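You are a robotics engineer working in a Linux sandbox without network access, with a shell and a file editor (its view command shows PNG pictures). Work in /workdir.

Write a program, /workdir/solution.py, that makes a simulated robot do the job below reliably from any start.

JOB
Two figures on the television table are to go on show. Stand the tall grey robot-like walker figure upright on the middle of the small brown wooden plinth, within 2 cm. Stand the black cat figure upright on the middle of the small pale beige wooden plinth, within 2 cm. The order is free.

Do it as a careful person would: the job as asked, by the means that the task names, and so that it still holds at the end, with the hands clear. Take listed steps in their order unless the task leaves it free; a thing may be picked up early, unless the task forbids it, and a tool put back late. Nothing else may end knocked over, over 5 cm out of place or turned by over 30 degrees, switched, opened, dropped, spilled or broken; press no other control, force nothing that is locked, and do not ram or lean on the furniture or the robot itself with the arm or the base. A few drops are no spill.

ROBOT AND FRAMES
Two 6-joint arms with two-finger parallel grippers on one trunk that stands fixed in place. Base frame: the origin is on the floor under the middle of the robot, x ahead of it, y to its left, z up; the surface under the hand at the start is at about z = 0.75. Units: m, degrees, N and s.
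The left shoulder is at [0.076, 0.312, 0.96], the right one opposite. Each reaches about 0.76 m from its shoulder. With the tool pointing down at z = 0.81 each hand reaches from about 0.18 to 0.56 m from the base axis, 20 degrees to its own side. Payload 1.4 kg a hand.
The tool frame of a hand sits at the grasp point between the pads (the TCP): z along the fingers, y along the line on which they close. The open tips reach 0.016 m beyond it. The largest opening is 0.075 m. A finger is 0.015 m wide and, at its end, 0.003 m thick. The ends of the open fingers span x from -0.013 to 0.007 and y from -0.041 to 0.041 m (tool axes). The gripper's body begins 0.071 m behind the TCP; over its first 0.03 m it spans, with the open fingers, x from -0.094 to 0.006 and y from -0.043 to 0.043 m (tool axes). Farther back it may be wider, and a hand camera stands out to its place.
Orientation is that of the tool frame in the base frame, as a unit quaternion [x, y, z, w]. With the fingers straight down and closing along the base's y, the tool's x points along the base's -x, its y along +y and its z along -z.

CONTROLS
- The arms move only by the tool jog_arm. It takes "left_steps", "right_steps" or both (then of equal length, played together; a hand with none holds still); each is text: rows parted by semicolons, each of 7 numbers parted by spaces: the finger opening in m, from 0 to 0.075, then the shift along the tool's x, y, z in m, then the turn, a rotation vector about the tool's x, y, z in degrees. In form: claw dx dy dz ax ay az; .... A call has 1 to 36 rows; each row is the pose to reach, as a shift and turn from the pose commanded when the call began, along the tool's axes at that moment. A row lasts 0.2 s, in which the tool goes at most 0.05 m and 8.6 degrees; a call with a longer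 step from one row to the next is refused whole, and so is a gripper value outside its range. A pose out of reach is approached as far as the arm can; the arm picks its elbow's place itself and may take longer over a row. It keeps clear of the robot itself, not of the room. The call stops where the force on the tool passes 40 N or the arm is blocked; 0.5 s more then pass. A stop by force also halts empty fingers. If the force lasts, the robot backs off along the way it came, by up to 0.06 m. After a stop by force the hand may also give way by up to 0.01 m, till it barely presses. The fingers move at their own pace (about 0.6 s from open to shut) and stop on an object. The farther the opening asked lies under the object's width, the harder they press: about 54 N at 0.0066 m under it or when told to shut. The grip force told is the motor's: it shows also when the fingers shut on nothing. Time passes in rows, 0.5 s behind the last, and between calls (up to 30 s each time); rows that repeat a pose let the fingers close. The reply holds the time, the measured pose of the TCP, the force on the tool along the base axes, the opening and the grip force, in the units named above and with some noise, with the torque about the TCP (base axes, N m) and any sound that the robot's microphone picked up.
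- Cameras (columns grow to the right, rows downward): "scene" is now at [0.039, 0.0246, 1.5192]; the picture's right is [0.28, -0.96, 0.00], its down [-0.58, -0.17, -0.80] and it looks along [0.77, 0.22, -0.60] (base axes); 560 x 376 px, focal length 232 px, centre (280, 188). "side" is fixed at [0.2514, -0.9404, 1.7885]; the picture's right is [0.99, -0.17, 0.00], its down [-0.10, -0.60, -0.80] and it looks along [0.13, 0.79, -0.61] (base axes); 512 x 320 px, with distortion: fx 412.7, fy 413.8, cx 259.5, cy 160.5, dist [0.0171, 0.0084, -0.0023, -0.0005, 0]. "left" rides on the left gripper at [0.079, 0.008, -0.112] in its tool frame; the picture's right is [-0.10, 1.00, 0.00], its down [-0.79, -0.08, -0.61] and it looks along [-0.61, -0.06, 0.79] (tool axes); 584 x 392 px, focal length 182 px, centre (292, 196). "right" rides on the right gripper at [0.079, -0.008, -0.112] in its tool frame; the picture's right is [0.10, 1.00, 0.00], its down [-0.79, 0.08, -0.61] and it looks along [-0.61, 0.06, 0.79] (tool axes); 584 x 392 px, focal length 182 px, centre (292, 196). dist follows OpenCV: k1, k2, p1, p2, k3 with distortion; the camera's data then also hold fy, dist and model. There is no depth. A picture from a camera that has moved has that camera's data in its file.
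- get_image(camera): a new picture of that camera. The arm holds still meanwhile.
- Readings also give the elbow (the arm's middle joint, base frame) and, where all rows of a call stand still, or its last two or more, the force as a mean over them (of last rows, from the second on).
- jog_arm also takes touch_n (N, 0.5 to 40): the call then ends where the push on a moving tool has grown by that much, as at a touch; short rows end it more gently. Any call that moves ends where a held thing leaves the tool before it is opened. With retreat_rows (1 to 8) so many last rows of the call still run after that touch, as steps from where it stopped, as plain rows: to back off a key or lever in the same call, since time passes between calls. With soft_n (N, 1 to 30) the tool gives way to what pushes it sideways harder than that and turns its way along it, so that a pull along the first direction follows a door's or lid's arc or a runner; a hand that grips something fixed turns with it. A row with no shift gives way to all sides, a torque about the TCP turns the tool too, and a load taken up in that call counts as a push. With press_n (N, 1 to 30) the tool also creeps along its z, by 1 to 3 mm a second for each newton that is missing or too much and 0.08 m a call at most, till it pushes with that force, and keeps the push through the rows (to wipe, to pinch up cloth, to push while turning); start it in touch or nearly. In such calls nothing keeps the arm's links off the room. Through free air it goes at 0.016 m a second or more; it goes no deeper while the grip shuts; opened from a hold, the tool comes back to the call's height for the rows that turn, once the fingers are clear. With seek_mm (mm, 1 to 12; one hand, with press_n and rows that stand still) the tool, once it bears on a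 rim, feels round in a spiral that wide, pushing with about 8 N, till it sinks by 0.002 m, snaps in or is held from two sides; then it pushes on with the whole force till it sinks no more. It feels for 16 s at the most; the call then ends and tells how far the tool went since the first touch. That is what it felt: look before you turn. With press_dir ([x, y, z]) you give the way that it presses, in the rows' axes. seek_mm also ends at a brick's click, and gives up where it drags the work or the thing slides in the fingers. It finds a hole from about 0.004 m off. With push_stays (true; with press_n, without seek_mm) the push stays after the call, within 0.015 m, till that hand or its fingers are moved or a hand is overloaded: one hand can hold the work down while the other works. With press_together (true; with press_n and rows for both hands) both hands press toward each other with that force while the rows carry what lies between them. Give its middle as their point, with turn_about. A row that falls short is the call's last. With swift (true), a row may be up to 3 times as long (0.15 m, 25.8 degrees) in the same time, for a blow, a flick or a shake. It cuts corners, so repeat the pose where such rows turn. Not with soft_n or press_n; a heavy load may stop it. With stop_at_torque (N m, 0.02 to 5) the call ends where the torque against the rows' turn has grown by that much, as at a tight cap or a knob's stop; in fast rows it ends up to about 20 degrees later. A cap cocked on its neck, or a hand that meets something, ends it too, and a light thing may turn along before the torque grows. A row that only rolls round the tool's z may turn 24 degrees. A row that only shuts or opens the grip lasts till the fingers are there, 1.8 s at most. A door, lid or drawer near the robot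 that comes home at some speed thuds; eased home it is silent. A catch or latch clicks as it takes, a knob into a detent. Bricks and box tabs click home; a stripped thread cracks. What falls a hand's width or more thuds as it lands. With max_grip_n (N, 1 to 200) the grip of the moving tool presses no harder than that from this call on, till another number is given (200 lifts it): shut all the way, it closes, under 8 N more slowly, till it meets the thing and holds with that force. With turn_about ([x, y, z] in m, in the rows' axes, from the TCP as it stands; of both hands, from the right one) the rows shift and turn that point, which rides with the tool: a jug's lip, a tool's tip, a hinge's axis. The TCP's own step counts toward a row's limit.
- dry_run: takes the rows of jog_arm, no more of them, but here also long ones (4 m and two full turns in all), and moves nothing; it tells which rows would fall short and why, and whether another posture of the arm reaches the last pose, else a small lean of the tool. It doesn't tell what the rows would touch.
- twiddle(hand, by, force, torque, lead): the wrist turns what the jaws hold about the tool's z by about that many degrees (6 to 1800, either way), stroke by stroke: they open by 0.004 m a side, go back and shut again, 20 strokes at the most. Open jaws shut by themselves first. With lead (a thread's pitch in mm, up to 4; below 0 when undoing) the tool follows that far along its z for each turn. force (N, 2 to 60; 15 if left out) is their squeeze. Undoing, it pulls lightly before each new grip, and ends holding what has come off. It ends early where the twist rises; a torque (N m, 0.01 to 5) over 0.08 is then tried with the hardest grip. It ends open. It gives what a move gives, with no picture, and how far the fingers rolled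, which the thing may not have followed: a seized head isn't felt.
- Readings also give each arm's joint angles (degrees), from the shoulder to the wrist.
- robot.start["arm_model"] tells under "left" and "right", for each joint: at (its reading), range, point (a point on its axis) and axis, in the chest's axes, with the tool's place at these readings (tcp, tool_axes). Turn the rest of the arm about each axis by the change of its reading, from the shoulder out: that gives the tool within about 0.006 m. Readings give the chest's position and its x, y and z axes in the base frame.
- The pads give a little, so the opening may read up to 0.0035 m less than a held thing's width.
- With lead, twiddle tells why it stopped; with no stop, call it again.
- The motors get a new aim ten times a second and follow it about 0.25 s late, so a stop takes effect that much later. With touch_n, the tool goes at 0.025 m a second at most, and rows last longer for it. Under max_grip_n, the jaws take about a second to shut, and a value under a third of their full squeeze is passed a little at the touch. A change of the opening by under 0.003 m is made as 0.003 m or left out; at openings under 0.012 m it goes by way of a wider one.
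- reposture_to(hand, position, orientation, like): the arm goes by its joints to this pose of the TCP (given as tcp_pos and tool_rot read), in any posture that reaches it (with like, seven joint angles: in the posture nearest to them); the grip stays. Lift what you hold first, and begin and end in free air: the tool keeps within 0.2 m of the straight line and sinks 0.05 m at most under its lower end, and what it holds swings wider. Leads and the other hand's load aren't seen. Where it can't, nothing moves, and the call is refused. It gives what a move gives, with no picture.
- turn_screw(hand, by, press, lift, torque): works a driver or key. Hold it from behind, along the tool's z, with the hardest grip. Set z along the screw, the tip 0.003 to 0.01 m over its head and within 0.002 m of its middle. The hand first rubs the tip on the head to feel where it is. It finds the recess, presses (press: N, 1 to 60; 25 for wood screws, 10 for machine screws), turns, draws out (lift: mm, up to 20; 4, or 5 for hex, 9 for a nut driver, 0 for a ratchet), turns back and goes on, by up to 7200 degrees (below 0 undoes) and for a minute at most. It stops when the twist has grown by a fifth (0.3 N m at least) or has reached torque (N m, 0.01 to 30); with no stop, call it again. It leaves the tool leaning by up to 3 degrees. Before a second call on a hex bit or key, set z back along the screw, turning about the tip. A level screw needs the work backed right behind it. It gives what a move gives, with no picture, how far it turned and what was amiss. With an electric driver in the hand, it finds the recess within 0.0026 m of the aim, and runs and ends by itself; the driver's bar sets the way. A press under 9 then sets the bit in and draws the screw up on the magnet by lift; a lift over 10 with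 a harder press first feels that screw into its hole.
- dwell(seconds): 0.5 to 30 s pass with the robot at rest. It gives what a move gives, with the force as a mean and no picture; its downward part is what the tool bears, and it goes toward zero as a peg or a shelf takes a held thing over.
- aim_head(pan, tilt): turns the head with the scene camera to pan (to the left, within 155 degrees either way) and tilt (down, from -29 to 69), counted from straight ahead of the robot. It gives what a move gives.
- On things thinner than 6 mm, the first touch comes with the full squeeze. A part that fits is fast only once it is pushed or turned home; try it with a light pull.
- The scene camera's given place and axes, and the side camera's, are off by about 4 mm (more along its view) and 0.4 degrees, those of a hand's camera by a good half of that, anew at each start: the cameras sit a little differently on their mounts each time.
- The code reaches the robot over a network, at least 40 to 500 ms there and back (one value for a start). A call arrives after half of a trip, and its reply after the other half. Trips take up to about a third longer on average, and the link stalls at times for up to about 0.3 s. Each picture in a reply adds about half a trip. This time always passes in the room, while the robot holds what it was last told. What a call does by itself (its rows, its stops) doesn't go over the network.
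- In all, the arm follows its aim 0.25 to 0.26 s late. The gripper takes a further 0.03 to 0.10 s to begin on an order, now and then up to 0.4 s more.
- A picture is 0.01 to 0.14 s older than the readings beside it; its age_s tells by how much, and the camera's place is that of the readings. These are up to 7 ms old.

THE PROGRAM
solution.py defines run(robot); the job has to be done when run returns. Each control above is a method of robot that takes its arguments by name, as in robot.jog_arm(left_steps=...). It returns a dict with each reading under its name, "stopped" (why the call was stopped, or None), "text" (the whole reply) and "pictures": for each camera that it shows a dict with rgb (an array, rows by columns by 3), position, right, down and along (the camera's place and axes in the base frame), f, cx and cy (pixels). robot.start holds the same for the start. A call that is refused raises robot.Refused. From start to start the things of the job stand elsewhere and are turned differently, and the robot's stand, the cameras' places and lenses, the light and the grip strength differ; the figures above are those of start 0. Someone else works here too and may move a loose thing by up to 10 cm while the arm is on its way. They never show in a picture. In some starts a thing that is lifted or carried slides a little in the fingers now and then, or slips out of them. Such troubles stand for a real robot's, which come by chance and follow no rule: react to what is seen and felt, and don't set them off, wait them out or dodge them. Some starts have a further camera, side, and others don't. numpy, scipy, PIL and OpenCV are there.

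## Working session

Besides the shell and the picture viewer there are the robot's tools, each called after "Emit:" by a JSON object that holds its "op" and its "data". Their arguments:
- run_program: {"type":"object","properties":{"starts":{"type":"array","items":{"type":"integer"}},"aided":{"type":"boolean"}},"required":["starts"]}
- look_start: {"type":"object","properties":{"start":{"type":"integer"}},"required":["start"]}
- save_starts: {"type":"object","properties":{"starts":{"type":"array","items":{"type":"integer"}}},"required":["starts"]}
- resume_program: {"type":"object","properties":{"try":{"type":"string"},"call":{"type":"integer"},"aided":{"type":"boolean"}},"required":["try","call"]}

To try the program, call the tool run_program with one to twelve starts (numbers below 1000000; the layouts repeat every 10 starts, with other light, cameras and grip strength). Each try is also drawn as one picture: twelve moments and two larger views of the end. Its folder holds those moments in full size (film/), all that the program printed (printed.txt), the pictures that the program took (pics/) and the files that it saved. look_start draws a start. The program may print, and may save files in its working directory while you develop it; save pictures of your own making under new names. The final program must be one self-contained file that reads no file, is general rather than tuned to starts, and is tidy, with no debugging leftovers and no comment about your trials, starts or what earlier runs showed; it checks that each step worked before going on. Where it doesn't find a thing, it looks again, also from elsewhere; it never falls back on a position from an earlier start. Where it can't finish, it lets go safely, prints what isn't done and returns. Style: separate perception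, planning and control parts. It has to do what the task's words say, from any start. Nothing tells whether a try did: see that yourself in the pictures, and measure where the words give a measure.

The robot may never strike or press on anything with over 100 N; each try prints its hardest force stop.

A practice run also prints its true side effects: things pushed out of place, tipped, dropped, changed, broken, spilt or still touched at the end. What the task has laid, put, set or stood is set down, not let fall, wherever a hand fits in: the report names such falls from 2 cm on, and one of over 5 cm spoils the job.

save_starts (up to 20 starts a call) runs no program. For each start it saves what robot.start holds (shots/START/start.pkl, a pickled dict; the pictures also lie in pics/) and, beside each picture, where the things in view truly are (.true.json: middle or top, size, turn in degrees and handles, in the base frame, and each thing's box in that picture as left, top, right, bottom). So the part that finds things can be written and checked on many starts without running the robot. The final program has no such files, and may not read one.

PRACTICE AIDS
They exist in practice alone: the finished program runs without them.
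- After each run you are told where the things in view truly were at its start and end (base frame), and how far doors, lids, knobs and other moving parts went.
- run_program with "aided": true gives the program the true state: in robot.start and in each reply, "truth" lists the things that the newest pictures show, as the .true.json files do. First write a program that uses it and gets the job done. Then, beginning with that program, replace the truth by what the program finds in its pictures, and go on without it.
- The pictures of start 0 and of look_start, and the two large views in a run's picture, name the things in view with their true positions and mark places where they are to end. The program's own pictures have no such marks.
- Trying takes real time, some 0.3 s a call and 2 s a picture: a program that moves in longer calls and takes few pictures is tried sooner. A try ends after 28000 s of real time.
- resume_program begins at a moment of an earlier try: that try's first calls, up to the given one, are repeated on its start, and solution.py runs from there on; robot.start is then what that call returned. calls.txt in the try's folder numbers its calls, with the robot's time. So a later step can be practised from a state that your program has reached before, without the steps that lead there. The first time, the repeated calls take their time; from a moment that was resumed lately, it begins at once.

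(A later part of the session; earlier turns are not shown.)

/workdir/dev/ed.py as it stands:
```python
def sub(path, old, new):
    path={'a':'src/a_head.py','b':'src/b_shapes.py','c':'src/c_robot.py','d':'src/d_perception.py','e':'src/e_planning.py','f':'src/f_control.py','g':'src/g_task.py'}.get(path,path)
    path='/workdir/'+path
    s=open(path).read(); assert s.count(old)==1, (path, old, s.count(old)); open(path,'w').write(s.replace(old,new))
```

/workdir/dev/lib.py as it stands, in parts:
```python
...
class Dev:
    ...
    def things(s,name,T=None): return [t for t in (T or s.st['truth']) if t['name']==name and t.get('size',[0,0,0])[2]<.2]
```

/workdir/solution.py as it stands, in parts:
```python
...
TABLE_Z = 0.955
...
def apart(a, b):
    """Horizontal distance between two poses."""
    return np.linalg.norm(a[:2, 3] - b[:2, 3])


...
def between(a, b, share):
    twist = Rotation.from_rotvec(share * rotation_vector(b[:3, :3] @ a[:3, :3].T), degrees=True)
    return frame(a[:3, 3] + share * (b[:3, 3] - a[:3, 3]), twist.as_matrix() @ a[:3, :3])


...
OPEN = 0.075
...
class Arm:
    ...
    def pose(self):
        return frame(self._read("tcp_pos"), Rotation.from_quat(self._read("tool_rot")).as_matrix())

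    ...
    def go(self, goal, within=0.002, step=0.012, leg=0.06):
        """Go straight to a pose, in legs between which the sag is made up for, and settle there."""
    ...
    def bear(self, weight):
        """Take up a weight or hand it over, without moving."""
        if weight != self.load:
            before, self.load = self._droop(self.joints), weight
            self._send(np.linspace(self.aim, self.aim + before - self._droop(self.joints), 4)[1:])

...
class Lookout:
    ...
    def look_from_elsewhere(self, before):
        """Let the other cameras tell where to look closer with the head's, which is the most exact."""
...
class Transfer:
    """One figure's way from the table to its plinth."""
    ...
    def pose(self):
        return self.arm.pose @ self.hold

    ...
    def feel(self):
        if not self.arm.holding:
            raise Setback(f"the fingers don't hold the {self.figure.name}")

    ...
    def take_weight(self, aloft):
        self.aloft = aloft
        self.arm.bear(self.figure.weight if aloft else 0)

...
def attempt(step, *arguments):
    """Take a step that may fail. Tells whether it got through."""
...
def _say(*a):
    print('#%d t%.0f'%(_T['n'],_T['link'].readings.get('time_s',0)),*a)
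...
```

Emit:
{"op": "run_program", "data": {"starts": [120,121,122,123,124,125,126,127,128,129]}}

```text
start 120: the program ran to its end; ended at 124 s after 119 calls; force stops 0; side effects: none; picture: runs/040_start120/film.png
truly, at the start (base frame, m): walker figure middle [0.69, 0.145, 1.049], turned -100.0 degrees; plinth middle [0.42, 0.3, 0.966], turned 0.0 degrees; cat figure middle [0.566, 0.108, 1.032], turned 70.0 degrees; plinth middle [0.453, 0.077, 0.966], turned -15.0 degrees; sticky note pad middle [0.325, -0.41, 0.753], turned -70.0 degrees; disc mailer middle [0.455, -0.49, 0.756], turned 2.0 degrees; sticky note pad middle [0.322, -0.52, 0.753], turned -115.0 degrees; remote control power key middle [0.514, -0.077, 0.976], slid to -0.0 (shut 0.0, open 0.003); remote control input key middle [0.551, -0.084, 0.976], slid to -0.0 (shut 0.0, open 0.003); remote control middle [0.585, -0.09, 0.963], turned 80.0 degrees; remote control louder key middle [0.585, -0.09, 0.976], slid to -0.0 (shut 0.0, open 0.003); tent card middle [0.525, 0.43, 0.978], turned -35.0 degrees; tent card middle [0.437, 0.69, 0.987], turned -35.0 degrees; remote control quieter key middle [0.619, -0.096, 0.976], slid to -0.0 (shut 0.0, open 0.003); audio mixer mic pan knob middle [0.408, -0.63, 0.791], turned to 135.0 degrees (shut 0.0, open 270.0); audio mixer mic level knob middle [0.383, -0.63, 0.788], turned to 0.0 degrees (shut 0.0, open 270.0)
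truly, at the end (base frame, m): walker figure middle [0.42, 0.3, 1.071], turned -85.0 degrees; plinth middle [0.42, 0.3, 0.966], turned 0.0 degrees; cat figure middle [0.458, 0.077, 1.054], turned 61.0 degrees; plinth middle [0.453, 0.077, 0.966], turned -15.0 degrees; tent card middle [0.525, 0.43, 0.978], turned -35.0 degrees; tent card middle [0.437, 0.69, 0.987], turned -35.0 degrees; television middle [0.643, 0.68, 1.266], turned -70.0 degrees
truly, parts that move: remote control power key slides from 0 (shut) to 3 (open) mm: -0 at the start, -0 to -0 on the way, -0 at the end; remote control input key slides from 0 (shut) to 3 (open) mm: -0 at the start, -0 to -0 on the way, -0 at the end; remote control louder key slides from 0 (shut) to 3 (open) mm: -0 at the start, -0 to -0 on the way, -0 at the end; remote control quieter key slides from 0 (shut) to 3 (open) mm: -0 at the start, -0 to -0 on the way, -0 at the end; audio mixer mic pan knob turns from 0 (shut) to 270 (open) degrees: 135 at the start, 135 to 135 on the way, 135 at the end; audio mixer mic level knob turns from 0 (shut) to 270 (open) degrees: 0 at the start, 0 to 0 on the way, 0 at the end; audio mixer mic bass knob turns from 0 (shut) to 270 (open) degrees: 135 at the start, 135 to 135 on the way, 135 at the end; audio mixer mic treble knob turns from 0 (shut) to 270 (open) degrees: 135 at the start, 135 to 135 on the way, 135 at the end
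 | calls 119 cpu 28 wall 360

start 121: the program ran to its end; ended at 125 s after 118 calls; force stops 0; side effects: none; picture: runs/040_start121/film.png
truly, at the start (base frame, m): walker figure middle [0.69, -0.055, 1.049], turned -100.0 degrees; plinth middle [0.42, 0.1, 0.966], turned 0.0 degrees; cat figure middle [0.562, -0.116, 1.032], turned 118.0 degrees; plinth middle [0.395, -0.114, 0.966], turned 17.0 degrees; tent card middle [0.437, 0.49, 0.987], turned -35.0 degrees; tent card middle [0.525, 0.23, 0.978], turned -35.0 degrees; sticky note pad middle [0.325, -0.61, 0.753], turned -70.0 degrees; remote control power key middle [0.514, -0.277, 0.976], slid to -0.0 (shut 0.0, open 0.003); walker figure middle [0.398, 0.649, 1.059], turned -70.0 degrees; remote control input key middle [0.551, -0.284, 0.976], slid to -0.0 (shut 0.0, open 0.003); sticky note pad middle [0.322, -0.72, 0.753], turned -115.0 degrees; remote control louder key middle [0.585, -0.29, 0.976], slid to -0.0 (shut 0.0, open 0.003); remote control middle [0.585, -0.29, 0.963], turned 80.0 degrees; remote control quieter key middle [0.619, -0.296, 0.976], slid to -0.0 (shut 0.0, open 0.003); disc mailer middle [0.455, -0.69, 0.756], turned 2.0 degrees; television middle [0.643, 0.48, 1.266], turned -70.0 degrees
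truly, at the end (base frame, m): walker figure middle [0.42, 0.102, 1.071], turned -116.0 degrees; plinth middle [0.42, 0.1, 0.966], turned 0.0 degrees; cat figure middle [0.395, -0.113, 1.054], turned 141.0 degrees; plinth middle [0.395, -0.114, 0.966], turned 17.0 degrees; tent card middle [0.437, 0.49, 0.987], turned -35.0 degrees; walker figure middle [0.398, 0.649, 1.059], turned -70.0 degrees; television middle [0.643, 0.48, 1.266], turned -70.0 degrees; remote control power key middle [0.514, -0.277, 0.976], slid to -0.0 (shut 0.0, open 0.003); remote control input key middle [0.551, -0.284, 0.976], slid to -0.0 (shut 0.0, open 0.003); tent card middle [0.525, 0.23, 0.978], turned -35.0 degrees; remote control louder key middle [0.585, -0.29, 0.976], slid to -0.0 (shut 0.0, open 0.003); remote control middle [0.585, -0.29, 0.963], turned 80.0 degrees; remote control quieter key middle [0.619, -0.296, 0.976], slid to -0.0 (shut 0.0, open 0.003)
truly, parts that move: remote control power key slides from 0 (shut) to 3 (open) mm: -0 at the start, -0 to -0 on the way, -0 at the end; remote control input key slides from 0 (shut) to 3 (open) mm: -0 at the start, -0 to -0 on the way, -0 at the end; remote control louder key slides from 0 (shut) to 3 (open) mm: -0 at the start, -0 to -0 on the way, -0 at the end; remote control quieter key slides from 0 (shut) to 3 (open) mm: -0 at the start, -0 to -0 on the way, -0 at the end; television speaker volume knob turns from 0 (shut) to 270 (open) degrees: 135 at the start, 135 to 135 on the way, 135 at the end; television power key slides from 0 (shut) to 3 (open) mm: -0 at the start, -0 to -0 on the way, -0 at the end
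 | calls 118 cpu 25 wall 413

start 122: the program ran to its end; ended at 155 s after 112 calls; force stops 0; side effects: none; picture: runs/040_start122/film.png
truly, at the start (base frame, m): walker figure middle [0.69, 0.045, 1.049], turned -100.0 degrees; plinth middle [0.42, 0.2, 0.966], turned 0.0 degrees; cat figure middle [0.577, 0.001, 1.032], turned -127.0 degrees; plinth middle [0.466, 0.01, 0.966], turned -114.0 degrees; sticky note pad middle [0.325, -0.51, 0.753], turned -70.0 degrees; disc mailer middle [0.455, -0.59, 0.756], turned 2.0 degrees; tent card middle [0.437, 0.59, 0.987], turned -35.0 degrees; sticky note pad middle [0.322, -0.62, 0.753], turned -115.0 degrees; remote control power key middle [0.514, -0.177, 0.976], slid to -0.0 (shut 0.0, open 0.003); remote control input key middle [0.551, -0.184, 0.976], slid to -0.0 (shut 0.0, open 0.003); remote control middle [0.585, -0.19, 0.963], turned 80.0 degrees; remote control louder key middle [0.585, -0.19, 0.976], slid to -0.0 (shut 0.0, open 0.003); tent card middle [0.525, 0.33, 0.978], turned -35.0 degrees; remote control quieter key middle [0.619, -0.196, 0.976], slid to -0.0 (shut 0.0, open 0.003); walker figure middle [0.398, 0.749, 1.059], turned -70.0 degrees; audio mixer mic pan knob middle [0.408, -0.73, 0.791], turned to 135.0 degrees (shut 0.0, open 270.0)
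truly, at the end (base frame, m): walker figure middle [0.422, 0.197, 1.071], turned -81.0 degrees; plinth middle [0.42, 0.2, 0.966], turned 0.0 degrees; cat figure middle [0.462, 0.008, 1.054], turned -121.0 degrees; plinth middle [0.466, 0.01, 0.966], turned -114.0 degrees; tent card middle [0.437, 0.59, 0.987], turned -35.0 degrees; tent card middle [0.525, 0.33, 0.978], turned -35.0 degrees; walker figure middle [0.398, 0.749, 1.059], turned -70.0 degrees; television middle [0.643, 0.58, 1.266], turned -70.0 degrees; remote control power key middle [0.514, -0.177, 0.976], slid to -0.0 (shut 0.0, open 0.003)
truly, parts that move: remote control power key slides from 0 (shut) to 3 (open) mm: -0 at the start, -0 to -0 on the way, -0 at the end; remote control input key slides from 0 (shut) to 3 (open) mm: -0 at the start, -0 to -0 on the way, -0 at the end; remote control louder key slides from 0 (shut) to 3 (open) mm: -0 at the start, -0 to -0 on the way, -0 at the end; remote control quieter key slides from 0 (shut) to 3 (open) mm: -0 at the start, -0 to -0 on the way, -0 at the end; audio mixer mic pan knob turns from 0 (shut) to 270 (open) degrees: 135 at the start, 135 to 135 on the way, 135 at the end; audio mixer mic bass knob turns from 0 (shut) to 270 (open) degrees: 135 at the start, 135 to 135 on the way, 135 at the end; audio mixer mic treble knob turns from 0 (shut) to 270 (open) degrees: 135 at the start, 135 to 135 on the way, 135 at the end; television speaker volume knob turns from 0 (shut) to 270 (open) degrees: 135 at the start, 135 to 135 on the way, 135 at the end
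 | calls 112 cpu 28 wall 522

start 123: the program ran to its end; ended at 138 s after 123 calls; force stops 0; side effects: none; picture: runs/040_start123/film.png
truly, at the start (base frame, m): walker figure middle [0.69, 0.095, 1.049], turned -100.0 degrees; plinth middle [0.42, 0.25, 0.966], turned 0.0 degrees; cat figure middle [0.536, 0.022, 1.032], turned -82.0 degrees; plinth middle [0.419, 0.063, 0.966], turned 84.0 degrees; sticky note pad middle [0.325, -0.46, 0.753], turned -70.0 degrees; remote control power key middle [0.514, -0.127, 0.976], slid to -0.0 (shut 0.0, open 0.003); remote control input key middle [0.551, -0.134, 0.976], slid to -0.0 (shut 0.0, open 0.003); remote control middle [0.585, -0.14, 0.963], turned 80.0 degrees; remote control louder key middle [0.585, -0.14, 0.976], slid to -0.0 (shut 0.0, open 0.003); disc mailer middle [0.455, -0.54, 0.756], turned 2.0 degrees; tent card middle [0.437, 0.64, 0.987], turned -35.0 degrees; remote control quieter key middle [0.619, -0.146, 0.976], slid to -0.0 (shut 0.0, open 0.003); tent card middle [0.525, 0.38, 0.978], turned -35.0 degrees; sticky note pad middle [0.322, -0.57, 0.753], turned -115.0 degrees; walker figure middle [0.398, 0.799, 1.059], turned -70.0 degrees; television speaker volume knob middle [0.692, -0.131, 1.09], turned to 135.0 degrees (shut 0.0, open 270.0)
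truly, at the end (base frame, m): walker figure middle [0.422, 0.249, 1.071], turned -91.0 degrees; plinth middle [0.42, 0.25, 0.966], turned 0.0 degrees; cat figure middle [0.419, 0.064, 1.054], turned -105.0 degrees; plinth middle [0.419, 0.063, 0.966], turned 84.0 degrees; tent card middle [0.437, 0.64, 0.987], turned -35.0 degrees; tent card middle [0.525, 0.38, 0.978], turned -35.0 degrees; television middle [0.643, 0.63, 1.266], turned -70.0 degrees; walker figure middle [0.398, 0.799, 1.059], turned -70.0 degrees
truly, parts that move: remote control power key slides from 0 (shut) to 3 (open) mm: -0 at the start, -0 to -0 on the way, -0 at the end; remote control input key slides from 0 (shut) to 3 (open) mm: -0 at the start, -0 to -0 on the way, -0 at the end; remote control louder key slides from 0 (shut) to 3 (open) mm: -0 at the start, -0 to -0 on the way, -0 at the end; remote control quieter key slides from 0 (shut) to 3 (open) mm: -0 at the start, -0 to -0 on the way, -0 at the end; television speaker volume knob turns from 0 (shut) to 270 (open) degrees: 135 at the start, 135 to 135 on the way, 135 at the end; television power key slides from 0 (shut) to 3 (open) mm: -0 at the start, -0 to -0 on the way, -0 at the end
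 | calls 123 cpu 27 wall 398

start 124: the program ran to its end; ended at 142 s after 121 calls; force stops 0; side effects: none; picture: runs/040_start124/film.png
truly, at the start (base frame, m): walker figure middle [0.69, 0.045, 1.049], turned -100.0 degrees; plinth middle [0.42, 0.2, 0.966], turned 0.0 degrees; cat figure middle [0.488, -0.085, 1.032], turned 147.0 degrees; plinth middle [0.433, 0.015, 0.966], turned -1.0 degrees; sticky note pad middle [0.325, -0.51, 0.753], turned -70.0 degrees; disc mailer middle [0.455, -0.59, 0.756], turned 2.0 degrees; tent card middle [0.437, 0.59, 0.987], turned -35.0 degrees; sticky note pad middle [0.322, -0.62, 0.753], turned -115.0 degrees; remote control power key middle [0.514, -0.177, 0.976], slid to -0.0 (shut 0.0, open 0.003); remote control input key middle [0.551, -0.184, 0.976], slid to -0.0 (shut 0.0, open 0.003); remote control middle [0.585, -0.19, 0.963], turned 80.0 degrees; remote control louder key middle [0.585, -0.19, 0.976], slid to -0.0 (shut 0.0, open 0.003); tent card middle [0.525, 0.33, 0.978], turned -35.0 degrees; walker figure middle [0.398, 0.749, 1.059], turned -70.0 degrees; remote control quieter key middle [0.619, -0.196, 0.976], slid to -0.0 (shut 0.0, open 0.003); audio mixer mic level knob middle [0.383, -0.73, 0.788], turned to 0.0 degrees (shut 0.0, open 270.0)
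truly, at the end (base frame, m): walker figure middle [0.421, 0.2, 1.071], turned -93.0 degrees; plinth middle [0.42, 0.2, 0.966], turned 0.0 degrees; cat figure middle [0.432, 0.017, 1.054], turned 159.0 degrees; plinth middle [0.433, 0.015, 0.966], turned -1.0 degrees; tent card middle [0.437, 0.59, 0.987], turned -35.0 degrees; tent card middle [0.525, 0.33, 0.978], turned -35.0 degrees; walker figure middle [0.398, 0.749, 1.059], turned -70.0 degrees; television middle [0.643, 0.58, 1.266], turned -70.0 degrees
truly, parts that move: remote control power key slides from 0 (shut) to 3 (open) mm: -0 at the start, -0 to -0 on the way, -0 at the end; remote control input key slides from 0 (shut) to 3 (open) mm: -0 at the start, -0 to -0 on the way, -0 at the end; remote control louder key slides from 0 (shut) to 3 (open) mm: -0 at the start, -0 to -0 on the way, -0 at the end; remote control quieter key slides from 0 (shut) to 3 (open) mm: -0 at the start, -0 to -0 on the way, -0 at the end; audio mixer mic level knob turns from 0 (shut) to 270 (open) degrees: 0 at the start, 0 to 0 on the way, 0 at the end; audio mixer mic pan knob turns from 0 (shut) to 270 (open) degrees: 135 at the start, 135 to 135 on the way, 135 at the end; audio mixer mic bass knob turns from 0 (shut) to 270 (open) degrees: 135 at the start, 135 to 135 on the way, 135 at the end; television speaker volume knob turns from 0 (shut) to 270 (open) degrees: 135 at the start, 135 to 135 on the way, 135 at the end
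 | calls 121 cpu 25 wall 413

start 125: the program ran to its end; ended at 139 s after 131 calls; force stops 0; side effects: none; picture: runs/040_start125/film.png
truly, at the start (base frame, m): walker figure middle [0.69, 0.045, 1.049], turned -100.0 degrees; plinth middle [0.42, 0.2, 0.966], turned 0.0 degrees; cat figure middle [0.555, 0.007, 1.032], turned 178.0 degrees; plinth middle [0.459, 0.008, 0.966], turned 64.0 degrees; sticky note pad middle [0.325, -0.51, 0.753], turned -70.0 degrees; disc mailer middle [0.455, -0.59, 0.756], turned 2.0 degrees; tent card middle [0.437, 0.59, 0.987], turned -35.0 degrees; sticky note pad middle [0.322, -0.62, 0.753], turned -115.0 degrees; remote control power key middle [0.514, -0.177, 0.976], slid to -0.0 (shut 0.0, open 0.003); remote control input key middle [0.551, -0.184, 0.976], slid to -0.0 (shut 0.0, open 0.003); remote control middle [0.585, -0.19, 0.963], turned 80.0 degrees; remote control louder key middle [0.585, -0.19, 0.976], slid to -0.0 (shut 0.0, open 0.003); walker figure middle [0.398, 0.749, 1.059], turned -70.0 degrees; tent card middle [0.525, 0.33, 0.978], turned -35.0 degrees; audio mixer mic pan knob middle [0.408, -0.73, 0.791], turned to 135.0 degrees (shut 0.0, open 270.0); remote control quieter key middle [0.619, -0.196, 0.976], slid to -0.0 (shut 0.0, open 0.003)
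truly, at the end (base frame, m): walker figure middle [0.42, 0.2, 1.071], turned -84.0 degrees; plinth middle [0.42, 0.2, 0.966], turned 0.0 degrees; cat figure middle [0.456, 0.005, 1.054], turned 168.0 degrees; plinth middle [0.459, 0.008, 0.966], turned 64.0 degrees; tent card middle [0.437, 0.59, 0.987], turned -35.0 degrees; tent card middle [0.525, 0.33, 0.978], turned -35.0 degrees; walker figure middle [0.398, 0.749, 1.059], turned -70.0 degrees; television middle [0.643, 0.58, 1.266], turned -70.0 degrees; remote control power key middle [0.514, -0.177, 0.976], slid to -0.0 (shut 0.0, open 0.003)
truly, parts that move: remote control power key slides from 0 (shut) to 3 (open) mm: -0 at the start, -0 to -0 on the way, -0 at the end; remote control input key slides from 0 (shut) to 3 (open) mm: -0 at the start, -0 to -0 on the way, -0 at the end; remote control louder key slides from 0 (shut) to 3 (open) mm: -0 at the start, -0 to -0 on the way, -0 at the end; audio mixer mic pan knob turns from 0 (shut) to 270 (open) degrees: 135 at the start, 135 to 135 on the way, 135 at the end; remote control quieter key slides from 0 (shut) to 3 (open) mm: -0 at the start, -0 to -0 on the way, -0 at the end; audio mixer mic bass knob turns from 0 (shut) to 270 (open) degrees: 135 at the start, 135 to 135 on the way, 135 at the end; audio mixer mic treble knob turns from 0 (shut) to 270 (open) degrees: 135 at the start, 135 to 135 on the way, 135 at the end; television speaker volume knob turns from 0 (shut) to 270 (open) degrees: 135 at the start, 135 to 135 on the way, 135 at the end
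 | calls 131 cpu 29 wall 471

start 126: the program ran to its end; ended at 132 s after 120 calls; force stops 0; side effects: none; picture: runs/040_start126/film.png
truly, at the start (base frame, m): walker figure middle [0.702, 0.008, 1.049], turned -2.0 degrees; plinth middle [0.42, 0.2, 0.966], turned 0.0 degrees; cat figure middle [0.559, -0.078, 1.032], turned 159.0 degrees; plinth middle [0.446, 0.023, 0.966], turned 34.0 degrees; sticky note pad middle [0.325, -0.51, 0.753], turned -70.0 degrees; disc mailer middle [0.455, -0.59, 0.756], turned 2.0 degrees; tent card middle [0.437, 0.59, 0.987], turned -35.0 degrees; sticky note pad middle [0.322, -0.62, 0.753], turned -115.0 degrees; remote control power key middle [0.514, -0.177, 0.976], slid to -0.0 (shut 0.0, open 0.003); remote control input key middle [0.551, -0.184, 0.976], slid to -0.0 (shut 0.0, open 0.003); remote control middle [0.585, -0.19, 0.963], turned 80.0 degrees; remote control louder key middle [0.585, -0.19, 0.976], slid to -0.0 (shut 0.0, open 0.003); tent card middle [0.525, 0.33, 0.978], turned -35.0 degrees; walker figure middle [0.398, 0.749, 1.059], turned -70.0 degrees; audio mixer mic level knob middle [0.383, -0.73, 0.788], turned to 0.0 degrees (shut 0.0, open 270.0); audio mixer mic pan knob middle [0.408, -0.73, 0.791], turned to 135.0 degrees (shut 0.0, open 270.0)
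truly, at the end (base frame, m): walker figure middle [0.415, 0.197, 1.071], turned 31.0 degrees; plinth middle [0.42, 0.2, 0.966], turned 0.0 degrees; cat figure middle [0.447, 0.024, 1.054], turned 173.0 degrees; plinth middle [0.446, 0.023, 0.966], turned 34.0 degrees; tent card middle [0.437, 0.59, 0.987], turned -35.0 degrees; tent card middle [0.525, 0.33, 0.978], turned -35.0 degrees; walker figure middle [0.398, 0.749, 1.059], turned -70.0 degrees; television middle [0.643, 0.58, 1.266], turned -70.0 degrees
truly, parts that move: remote control power key slides from 0 (shut) to 3 (open) mm: -0 at the start, -0 to -0 on the way, -0 at the end; remote control input key slides from 0 (shut) to 3 (open) mm: -0 at the start, -0 to -0 on the way, -0 at the end; remote control louder key slides from 0 (shut) to 3 (open) mm: -0 at the start, -0 to -0 on the way, -0 at the end; audio mixer mic level knob turns from 0 (shut) to 270 (open) degrees: 0 at the start, 0 to 0 on the way, 0 at the end; audio mixer mic pan knob turns from 0 (shut) to 270 (open) degrees: 135 at the start, 135 to 135 on the way, 135 at the end; audio mixer mic bass knob turns from 0 (shut) to 270 (open) degrees: 135 at the start, 135 to 135 on the way, 135 at the end; remote control quieter key slides from 0 (shut) to 3 (open) mm: -0 at the start, -0 to -0 on the way, -0 at the end; television speaker volume knob turns from 0 (shut) to 270 (open) degrees: 135 at the start, 135 to 135 on the way, 135 at the end
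 | calls 120 cpu 23 wall 426

start 127: the program ran to its end; ended at 175 s after 143 calls; force stops 0; side effects: none; picture: runs/040_start127/film.png
truly, at the start (base frame, m): walker figure middle [0.69, -0.055, 1.049], turned -100.0 degrees; plinth middle [0.42, 0.1, 0.966], turned 0.0 degrees; cat figure middle [0.531, -0.09, 1.032], turned 1.0 degrees; plinth middle [0.428, -0.124, 0.966], turned 17.0 degrees; tent card middle [0.437, 0.49, 0.987], turned -35.0 degrees; tent card middle [0.525, 0.23, 0.978], turned -35.0 degrees; sticky note pad middle [0.325, -0.61, 0.753], turned -70.0 degrees; remote control power key middle [0.514, -0.277, 0.976], slid to -0.0 (shut 0.0, open 0.003); walker figure middle [0.398, 0.649, 1.059], turned -70.0 degrees; remote control input key middle [0.551, -0.284, 0.976], slid to -0.0 (shut 0.0, open 0.003); sticky note pad middle [0.322, -0.72, 0.753], turned -115.0 degrees; remote control louder key middle [0.585, -0.29, 0.976], slid to -0.0 (shut 0.0, open 0.003); remote control middle [0.585, -0.29, 0.963], turned 80.0 degrees; disc mailer middle [0.455, -0.69, 0.756], turned 2.0 degrees; remote control quieter key middle [0.619, -0.296, 0.976], slid to -0.0 (shut 0.0, open 0.003); television middle [0.643, 0.48, 1.266], turned -70.0 degrees
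truly, at the end (base frame, m): walker figure middle [0.426, 0.094, 1.071], turned -113.0 degrees; plinth middle [0.42, 0.1, 0.966], turned 0.0 degrees; cat figure middle [0.433, -0.122, 1.054], turned 2.0 degrees; plinth middle [0.428, -0.124, 0.966], turned 17.0 degrees; tent card middle [0.437, 0.49, 0.987], turned -35.0 degrees; walker figure middle [0.398, 0.649, 1.059], turned -70.0 degrees; television middle [0.643, 0.48, 1.266], turned -70.0 degrees; remote control power key middle [0.514, -0.277, 0.976], slid to -0.0 (shut 0.0, open 0.003); remote control input key middle [0.551, -0.284, 0.976], slid to -0.0 (shut 0.0, open 0.003); tent card middle [0.525, 0.23, 0.978], turned -35.0 degrees; remote control louder key middle [0.585, -0.29, 0.976], slid to -0.0 (shut 0.0, open 0.003); remote control middle [0.585, -0.29, 0.963], turned 80.0 degrees
truly, parts that move: remote control power key slides from 0 (shut) to 3 (open) mm: -0 at the start, -0 to -0 on the way, -0 at the end; remote control input key slides from 0 (shut) to 3 (open) mm: -0 at the start, -0 to -0 on the way, -0 at the end; remote control louder key slides from 0 (shut) to 3 (open) mm: -0 at the start, -0 to -0 on the way, -0 at the end; remote control quieter key slides from 0 (shut) to 3 (open) mm: -0 at the start, -0 to -0 on the way, -0 at the end; television speaker volume knob turns from 0 (shut) to 270 (open) degrees: 135 at the start, 135 to 135 on the way, 135 at the end; television power key slides from 0 (shut) to 3 (open) mm: -0 at the start, -0 to -0 on the way, -0 at the end
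#84 t104   ! stopped stopped in row 4 (left hand): the held thing left the tool; the commanded pose is now the measured one
Setback: the fingers don't hold the walker. | calls 143 cpu 32 wall 514

start 128: the program ran to its end; ended at 124 s after 122 calls; force stops 0; side effects: none; picture: runs/040_start128/film.png
truly, at the start (base frame, m): walker figure middle [0.69, -0.055, 1.049], turned -100.0 degrees; plinth middle [0.42, 0.1, 0.966], turned 0.0 degrees; cat figure middle [0.562, -0.104, 1.032], turned 144.0 degrees; plinth middle [0.413, -0.113, 0.966], turned -20.0 degrees; tent card middle [0.525, 0.23, 0.978], turned -35.0 degrees; tent card middle [0.437, 0.49, 0.987], turned -35.0 degrees; sticky note pad middle [0.325, -0.61, 0.753], turned -70.0 degrees; remote control power key middle [0.514, -0.277, 0.976], slid to -0.0 (shut 0.0, open 0.003); walker figure middle [0.398, 0.649, 1.059], turned -70.0 degrees; remote control input key middle [0.551, -0.284, 0.976], slid to -0.0 (shut 0.0, open 0.003); sticky note pad middle [0.322, -0.72, 0.753], turned -115.0 degrees; remote control louder key middle [0.585, -0.29, 0.976], slid to -0.0 (shut 0.0, open 0.003); remote control middle [0.585, -0.29, 0.963], turned 80.0 degrees; disc mailer middle [0.455, -0.69, 0.756], turned 2.0 degrees; remote control quieter key middle [0.619, -0.296, 0.976], slid to -0.0 (shut 0.0, open 0.003); television middle [0.643, 0.48, 1.266], turned -70.0 degrees
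truly, at the end (base frame, m): walker figure middle [0.419, 0.102, 1.071], turned -114.0 degrees; plinth middle [0.42, 0.1, 0.966], turned 0.0 degrees; cat figure middle [0.411, -0.109, 1.054], turned 149.0 degrees; plinth middle [0.413, -0.113, 0.966], turned -20.0 degrees; tent card middle [0.437, 0.49, 0.987], turned -35.0 degrees; walker figure middle [0.398, 0.649, 1.059], turned -70.0 degrees; television middle [0.643, 0.48, 1.266], turned -70.0 degrees; remote control power key middle [0.514, -0.277, 0.976], slid to -0.0 (shut 0.0, open 0.003); remote control input key middle [0.551, -0.284, 0.976], slid to -0.0 (shut 0.0, open 0.003); tent card middle [0.525, 0.23, 0.978], turned -35.0 degrees; remote control louder key middle [0.585, -0.29, 0.976], slid to -0.0 (shut 0.0, open 0.003); remote control middle [0.585, -0.29, 0.963], turned 80.0 degrees
truly, parts that move: remote control power key slides from 0 (shut) to 3 (open) mm: -0 at the start, -0 to -0 on the way, -0 at the end; remote control input key slides from 0 (shut) to 3 (open) mm: -0 at the start, -0 to -0 on the way, -0 at the end; remote control louder key slides from 0 (shut) to 3 (open) mm: -0 at the start, -0 to -0 on the way, -0 at the end; remote control quieter key slides from 0 (shut) to 3 (open) mm: -0 at the start, -0 to -0 on the way, -0 at the end; television speaker volume knob turns from 0 (shut) to 270 (open) degrees: 135 at the start, 135 to 135 on the way, 135 at the end
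 | calls 122 cpu 25 wall 409

start 129: the program ran to its end; ended at 166 s after 134 calls; force stops 0; side effects: none; picture: runs/040_start129/film.png
truly, at the start (base frame, m): walker figure middle [0.69, 0.045, 1.049], turned -100.0 degrees; plinth middle [0.42, 0.2, 0.966], turned 0.0 degrees; cat figure middle [0.611, -0.089, 1.032], turned -3.0 degrees; plinth middle [0.428, 0.015, 0.966], turned -39.0 degrees; sticky note pad middle [0.325, -0.51, 0.753], turned -70.0 degrees; disc mailer middle [0.455, -0.59, 0.756], turned 2.0 degrees; tent card middle [0.437, 0.59, 0.987], turned -35.0 degrees; sticky note pad middle [0.322, -0.62, 0.753], turned -115.0 degrees; remote control power key middle [0.514, -0.177, 0.976], slid to -0.0 (shut 0.0, open 0.003); remote control input key middle [0.551, -0.184, 0.976], slid to -0.0 (shut 0.0, open 0.003); remote control middle [0.585, -0.19, 0.963], turned 80.0 degrees; remote control louder key middle [0.585, -0.19, 0.976], slid to -0.0 (shut 0.0, open 0.003); tent card middle [0.525, 0.33, 0.978], turned -35.0 degrees; walker figure middle [0.398, 0.749, 1.059], turned -70.0 degrees; remote control quieter key middle [0.619, -0.196, 0.976], slid to -0.0 (shut 0.0, open 0.003); audio mixer mic level knob middle [0.383, -0.73, 0.788], turned to 0.0 degrees (shut 0.0, open 270.0)
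truly, at the end (base frame, m): walker figure middle [0.423, 0.2, 1.071], turned -96.0 degrees; plinth middle [0.42, 0.2, 0.966], turned 0.0 degrees; cat figure middle [0.426, 0.016, 1.054], turned 34.0 degrees; plinth middle [0.428, 0.015, 0.966], turned -39.0 degrees; tent card middle [0.437, 0.59, 0.987], turned -35.0 degrees; tent card middle [0.525, 0.33, 0.978], turned -35.0 degrees; walker figure middle [0.398, 0.749, 1.059], turned -70.0 degrees; television middle [0.643, 0.58, 1.266], turned -70.0 degrees; remote control input key middle [0.551, -0.184, 0.976], slid to -0.0 (shut 0.0, open 0.003)
truly, parts that move: remote control power key slides from 0 (shut) to 3 (open) mm: -0 at the start, -0 to -0 on the way, -0 at the end; remote control input key slides from 0 (shut) to 3 (open) mm: -0 at the start, -0 to -0 on the way, -0 at the end; remote control louder key slides from 0 (shut) to 3 (open) mm: -0 at the start, -0 to -0 on the way, -0 at the end; remote control quieter key slides from 0 (shut) to 3 (open) mm: -0 at the start, -0 to -0 on the way, -0 at the end; audio mixer mic level knob turns from 0 (shut) to 270 (open) degrees: 0 at the start, 0 to 0 on the way, 0 at the end; audio mixer mic pan knob turns from 0 (shut) to 270 (open) degrees: 135 at the start, 135 to 135 on the way, 135 at the end; audio mixer mic bass knob turns from 0 (shut) to 270 (open) degrees: 135 at the start, 135 to 135 on the way, 135 at the end; television speaker volume knob turns from 0 (shut) to 270 (open) degrees: 135 at the start, 135 to 135 on the way, 135 at the end
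 | calls 134 cpu 27 wall 551
```

```bash
cd /workdir/dev; python3 - <<'E'
from ed import sub
sub('g','self.look_from_elsewhere(before)','self.look_from_elsewhere()')
sub('g','def look_from_elsewhere(self, before):','def look_from_elsewhere(self):')
sub('g','''            attempt(arm.lower, self.pose[2, 3] - TABLE_Z - 0.012, 0.08) or attempt(arm.lower, 0, 0.04)
''','''            if not attempt(arm.lower, self.pose[2, 3] - TABLE_Z - 0.012, 0.08):
                attempt(arm.lower, 0, 0.04)
''')
sub('g','''def attempt(step, *arguments):
    """Take a step that may fail. Tells whether it got through."""
    try:
        step(*arguments)
    except Setback as setback:
        print(f"Setback: {setback}.")
        return False
    return True
''','''def attempt(step, *arguments, tries=1):
    """Take a step that may fail. Tells whether it got through."""
    for _ in range(tries):
        try:
            step(*arguments)
            return True
        except Setback as setback:
            print(f"Setback: {setback}.")
    return False
''')
sub('g','attempt(arm.park) or attempt(arm.park)','attempt(arm.park, tries=2)')
sub('g','attempt(withdraw, transfer.arm, lookout.things) or attempt(withdraw, transfer.arm, lookout.things)','attempt(withdraw, transfer.arm, lookout.things, tries=2)')
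E
cat > hook3.py <<'E'


# ---------------------------------------------------------------- dev hook: let go on the last leg
_DROPPED={}
_bring=Transfer.bring
def bring(self,goal,within,step):
    pl=self.lookout.things.get(self.plinth)
    if pl is not None and apart(goal,pl)<0.004 and apart(self.pose,goal)>0.05 and self.figure not in _DROPPED:
        rng=np.random.default_rng(int(abs(self.pose[0,3])*1e7))
        d=_DROPPED[self.figure]=rng.uniform(.018,.064)
        self.take_weight(True)
        mid=between(goal,self.pose,min(1,d/apart(self.pose,goal)))
        self.arm.go(mid@np.linalg.inv(self.hold),0.02,step,leg=.12)
        _say('  ! DROP',self.figure.name,'at %.0f'%(1000*apart(self.pose,goal)))
        self.arm.opening=OPEN;self.arm.bear(0)
        self.feel()
    _bring(self,goal,within,step)
Transfer.bring=bring
E
cd ..; cat dev/build.sh; sh dev/build.sh dev hook3.py; tail -5 solution.py; cp -r src dev/old/src_041
```

```text
cd /workdir; cat src/*.py > solution.py; [ "$1" = dev ] && cat dev/trace.py >> solution.py; [ -n "$2" ] && cat dev/$2 >> solution.py; python3 -c "import solution" && rm -rf __pycache__
        _say('  ! DROP',self.figure.name,'at %.0f'%(1000*apart(self.pose,goal)))
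        self.arm.opening=OPEN;self.arm.bear(0)
        self.feel()
    _bring(self,goal,within,step)
Transfer.bring=bring
```

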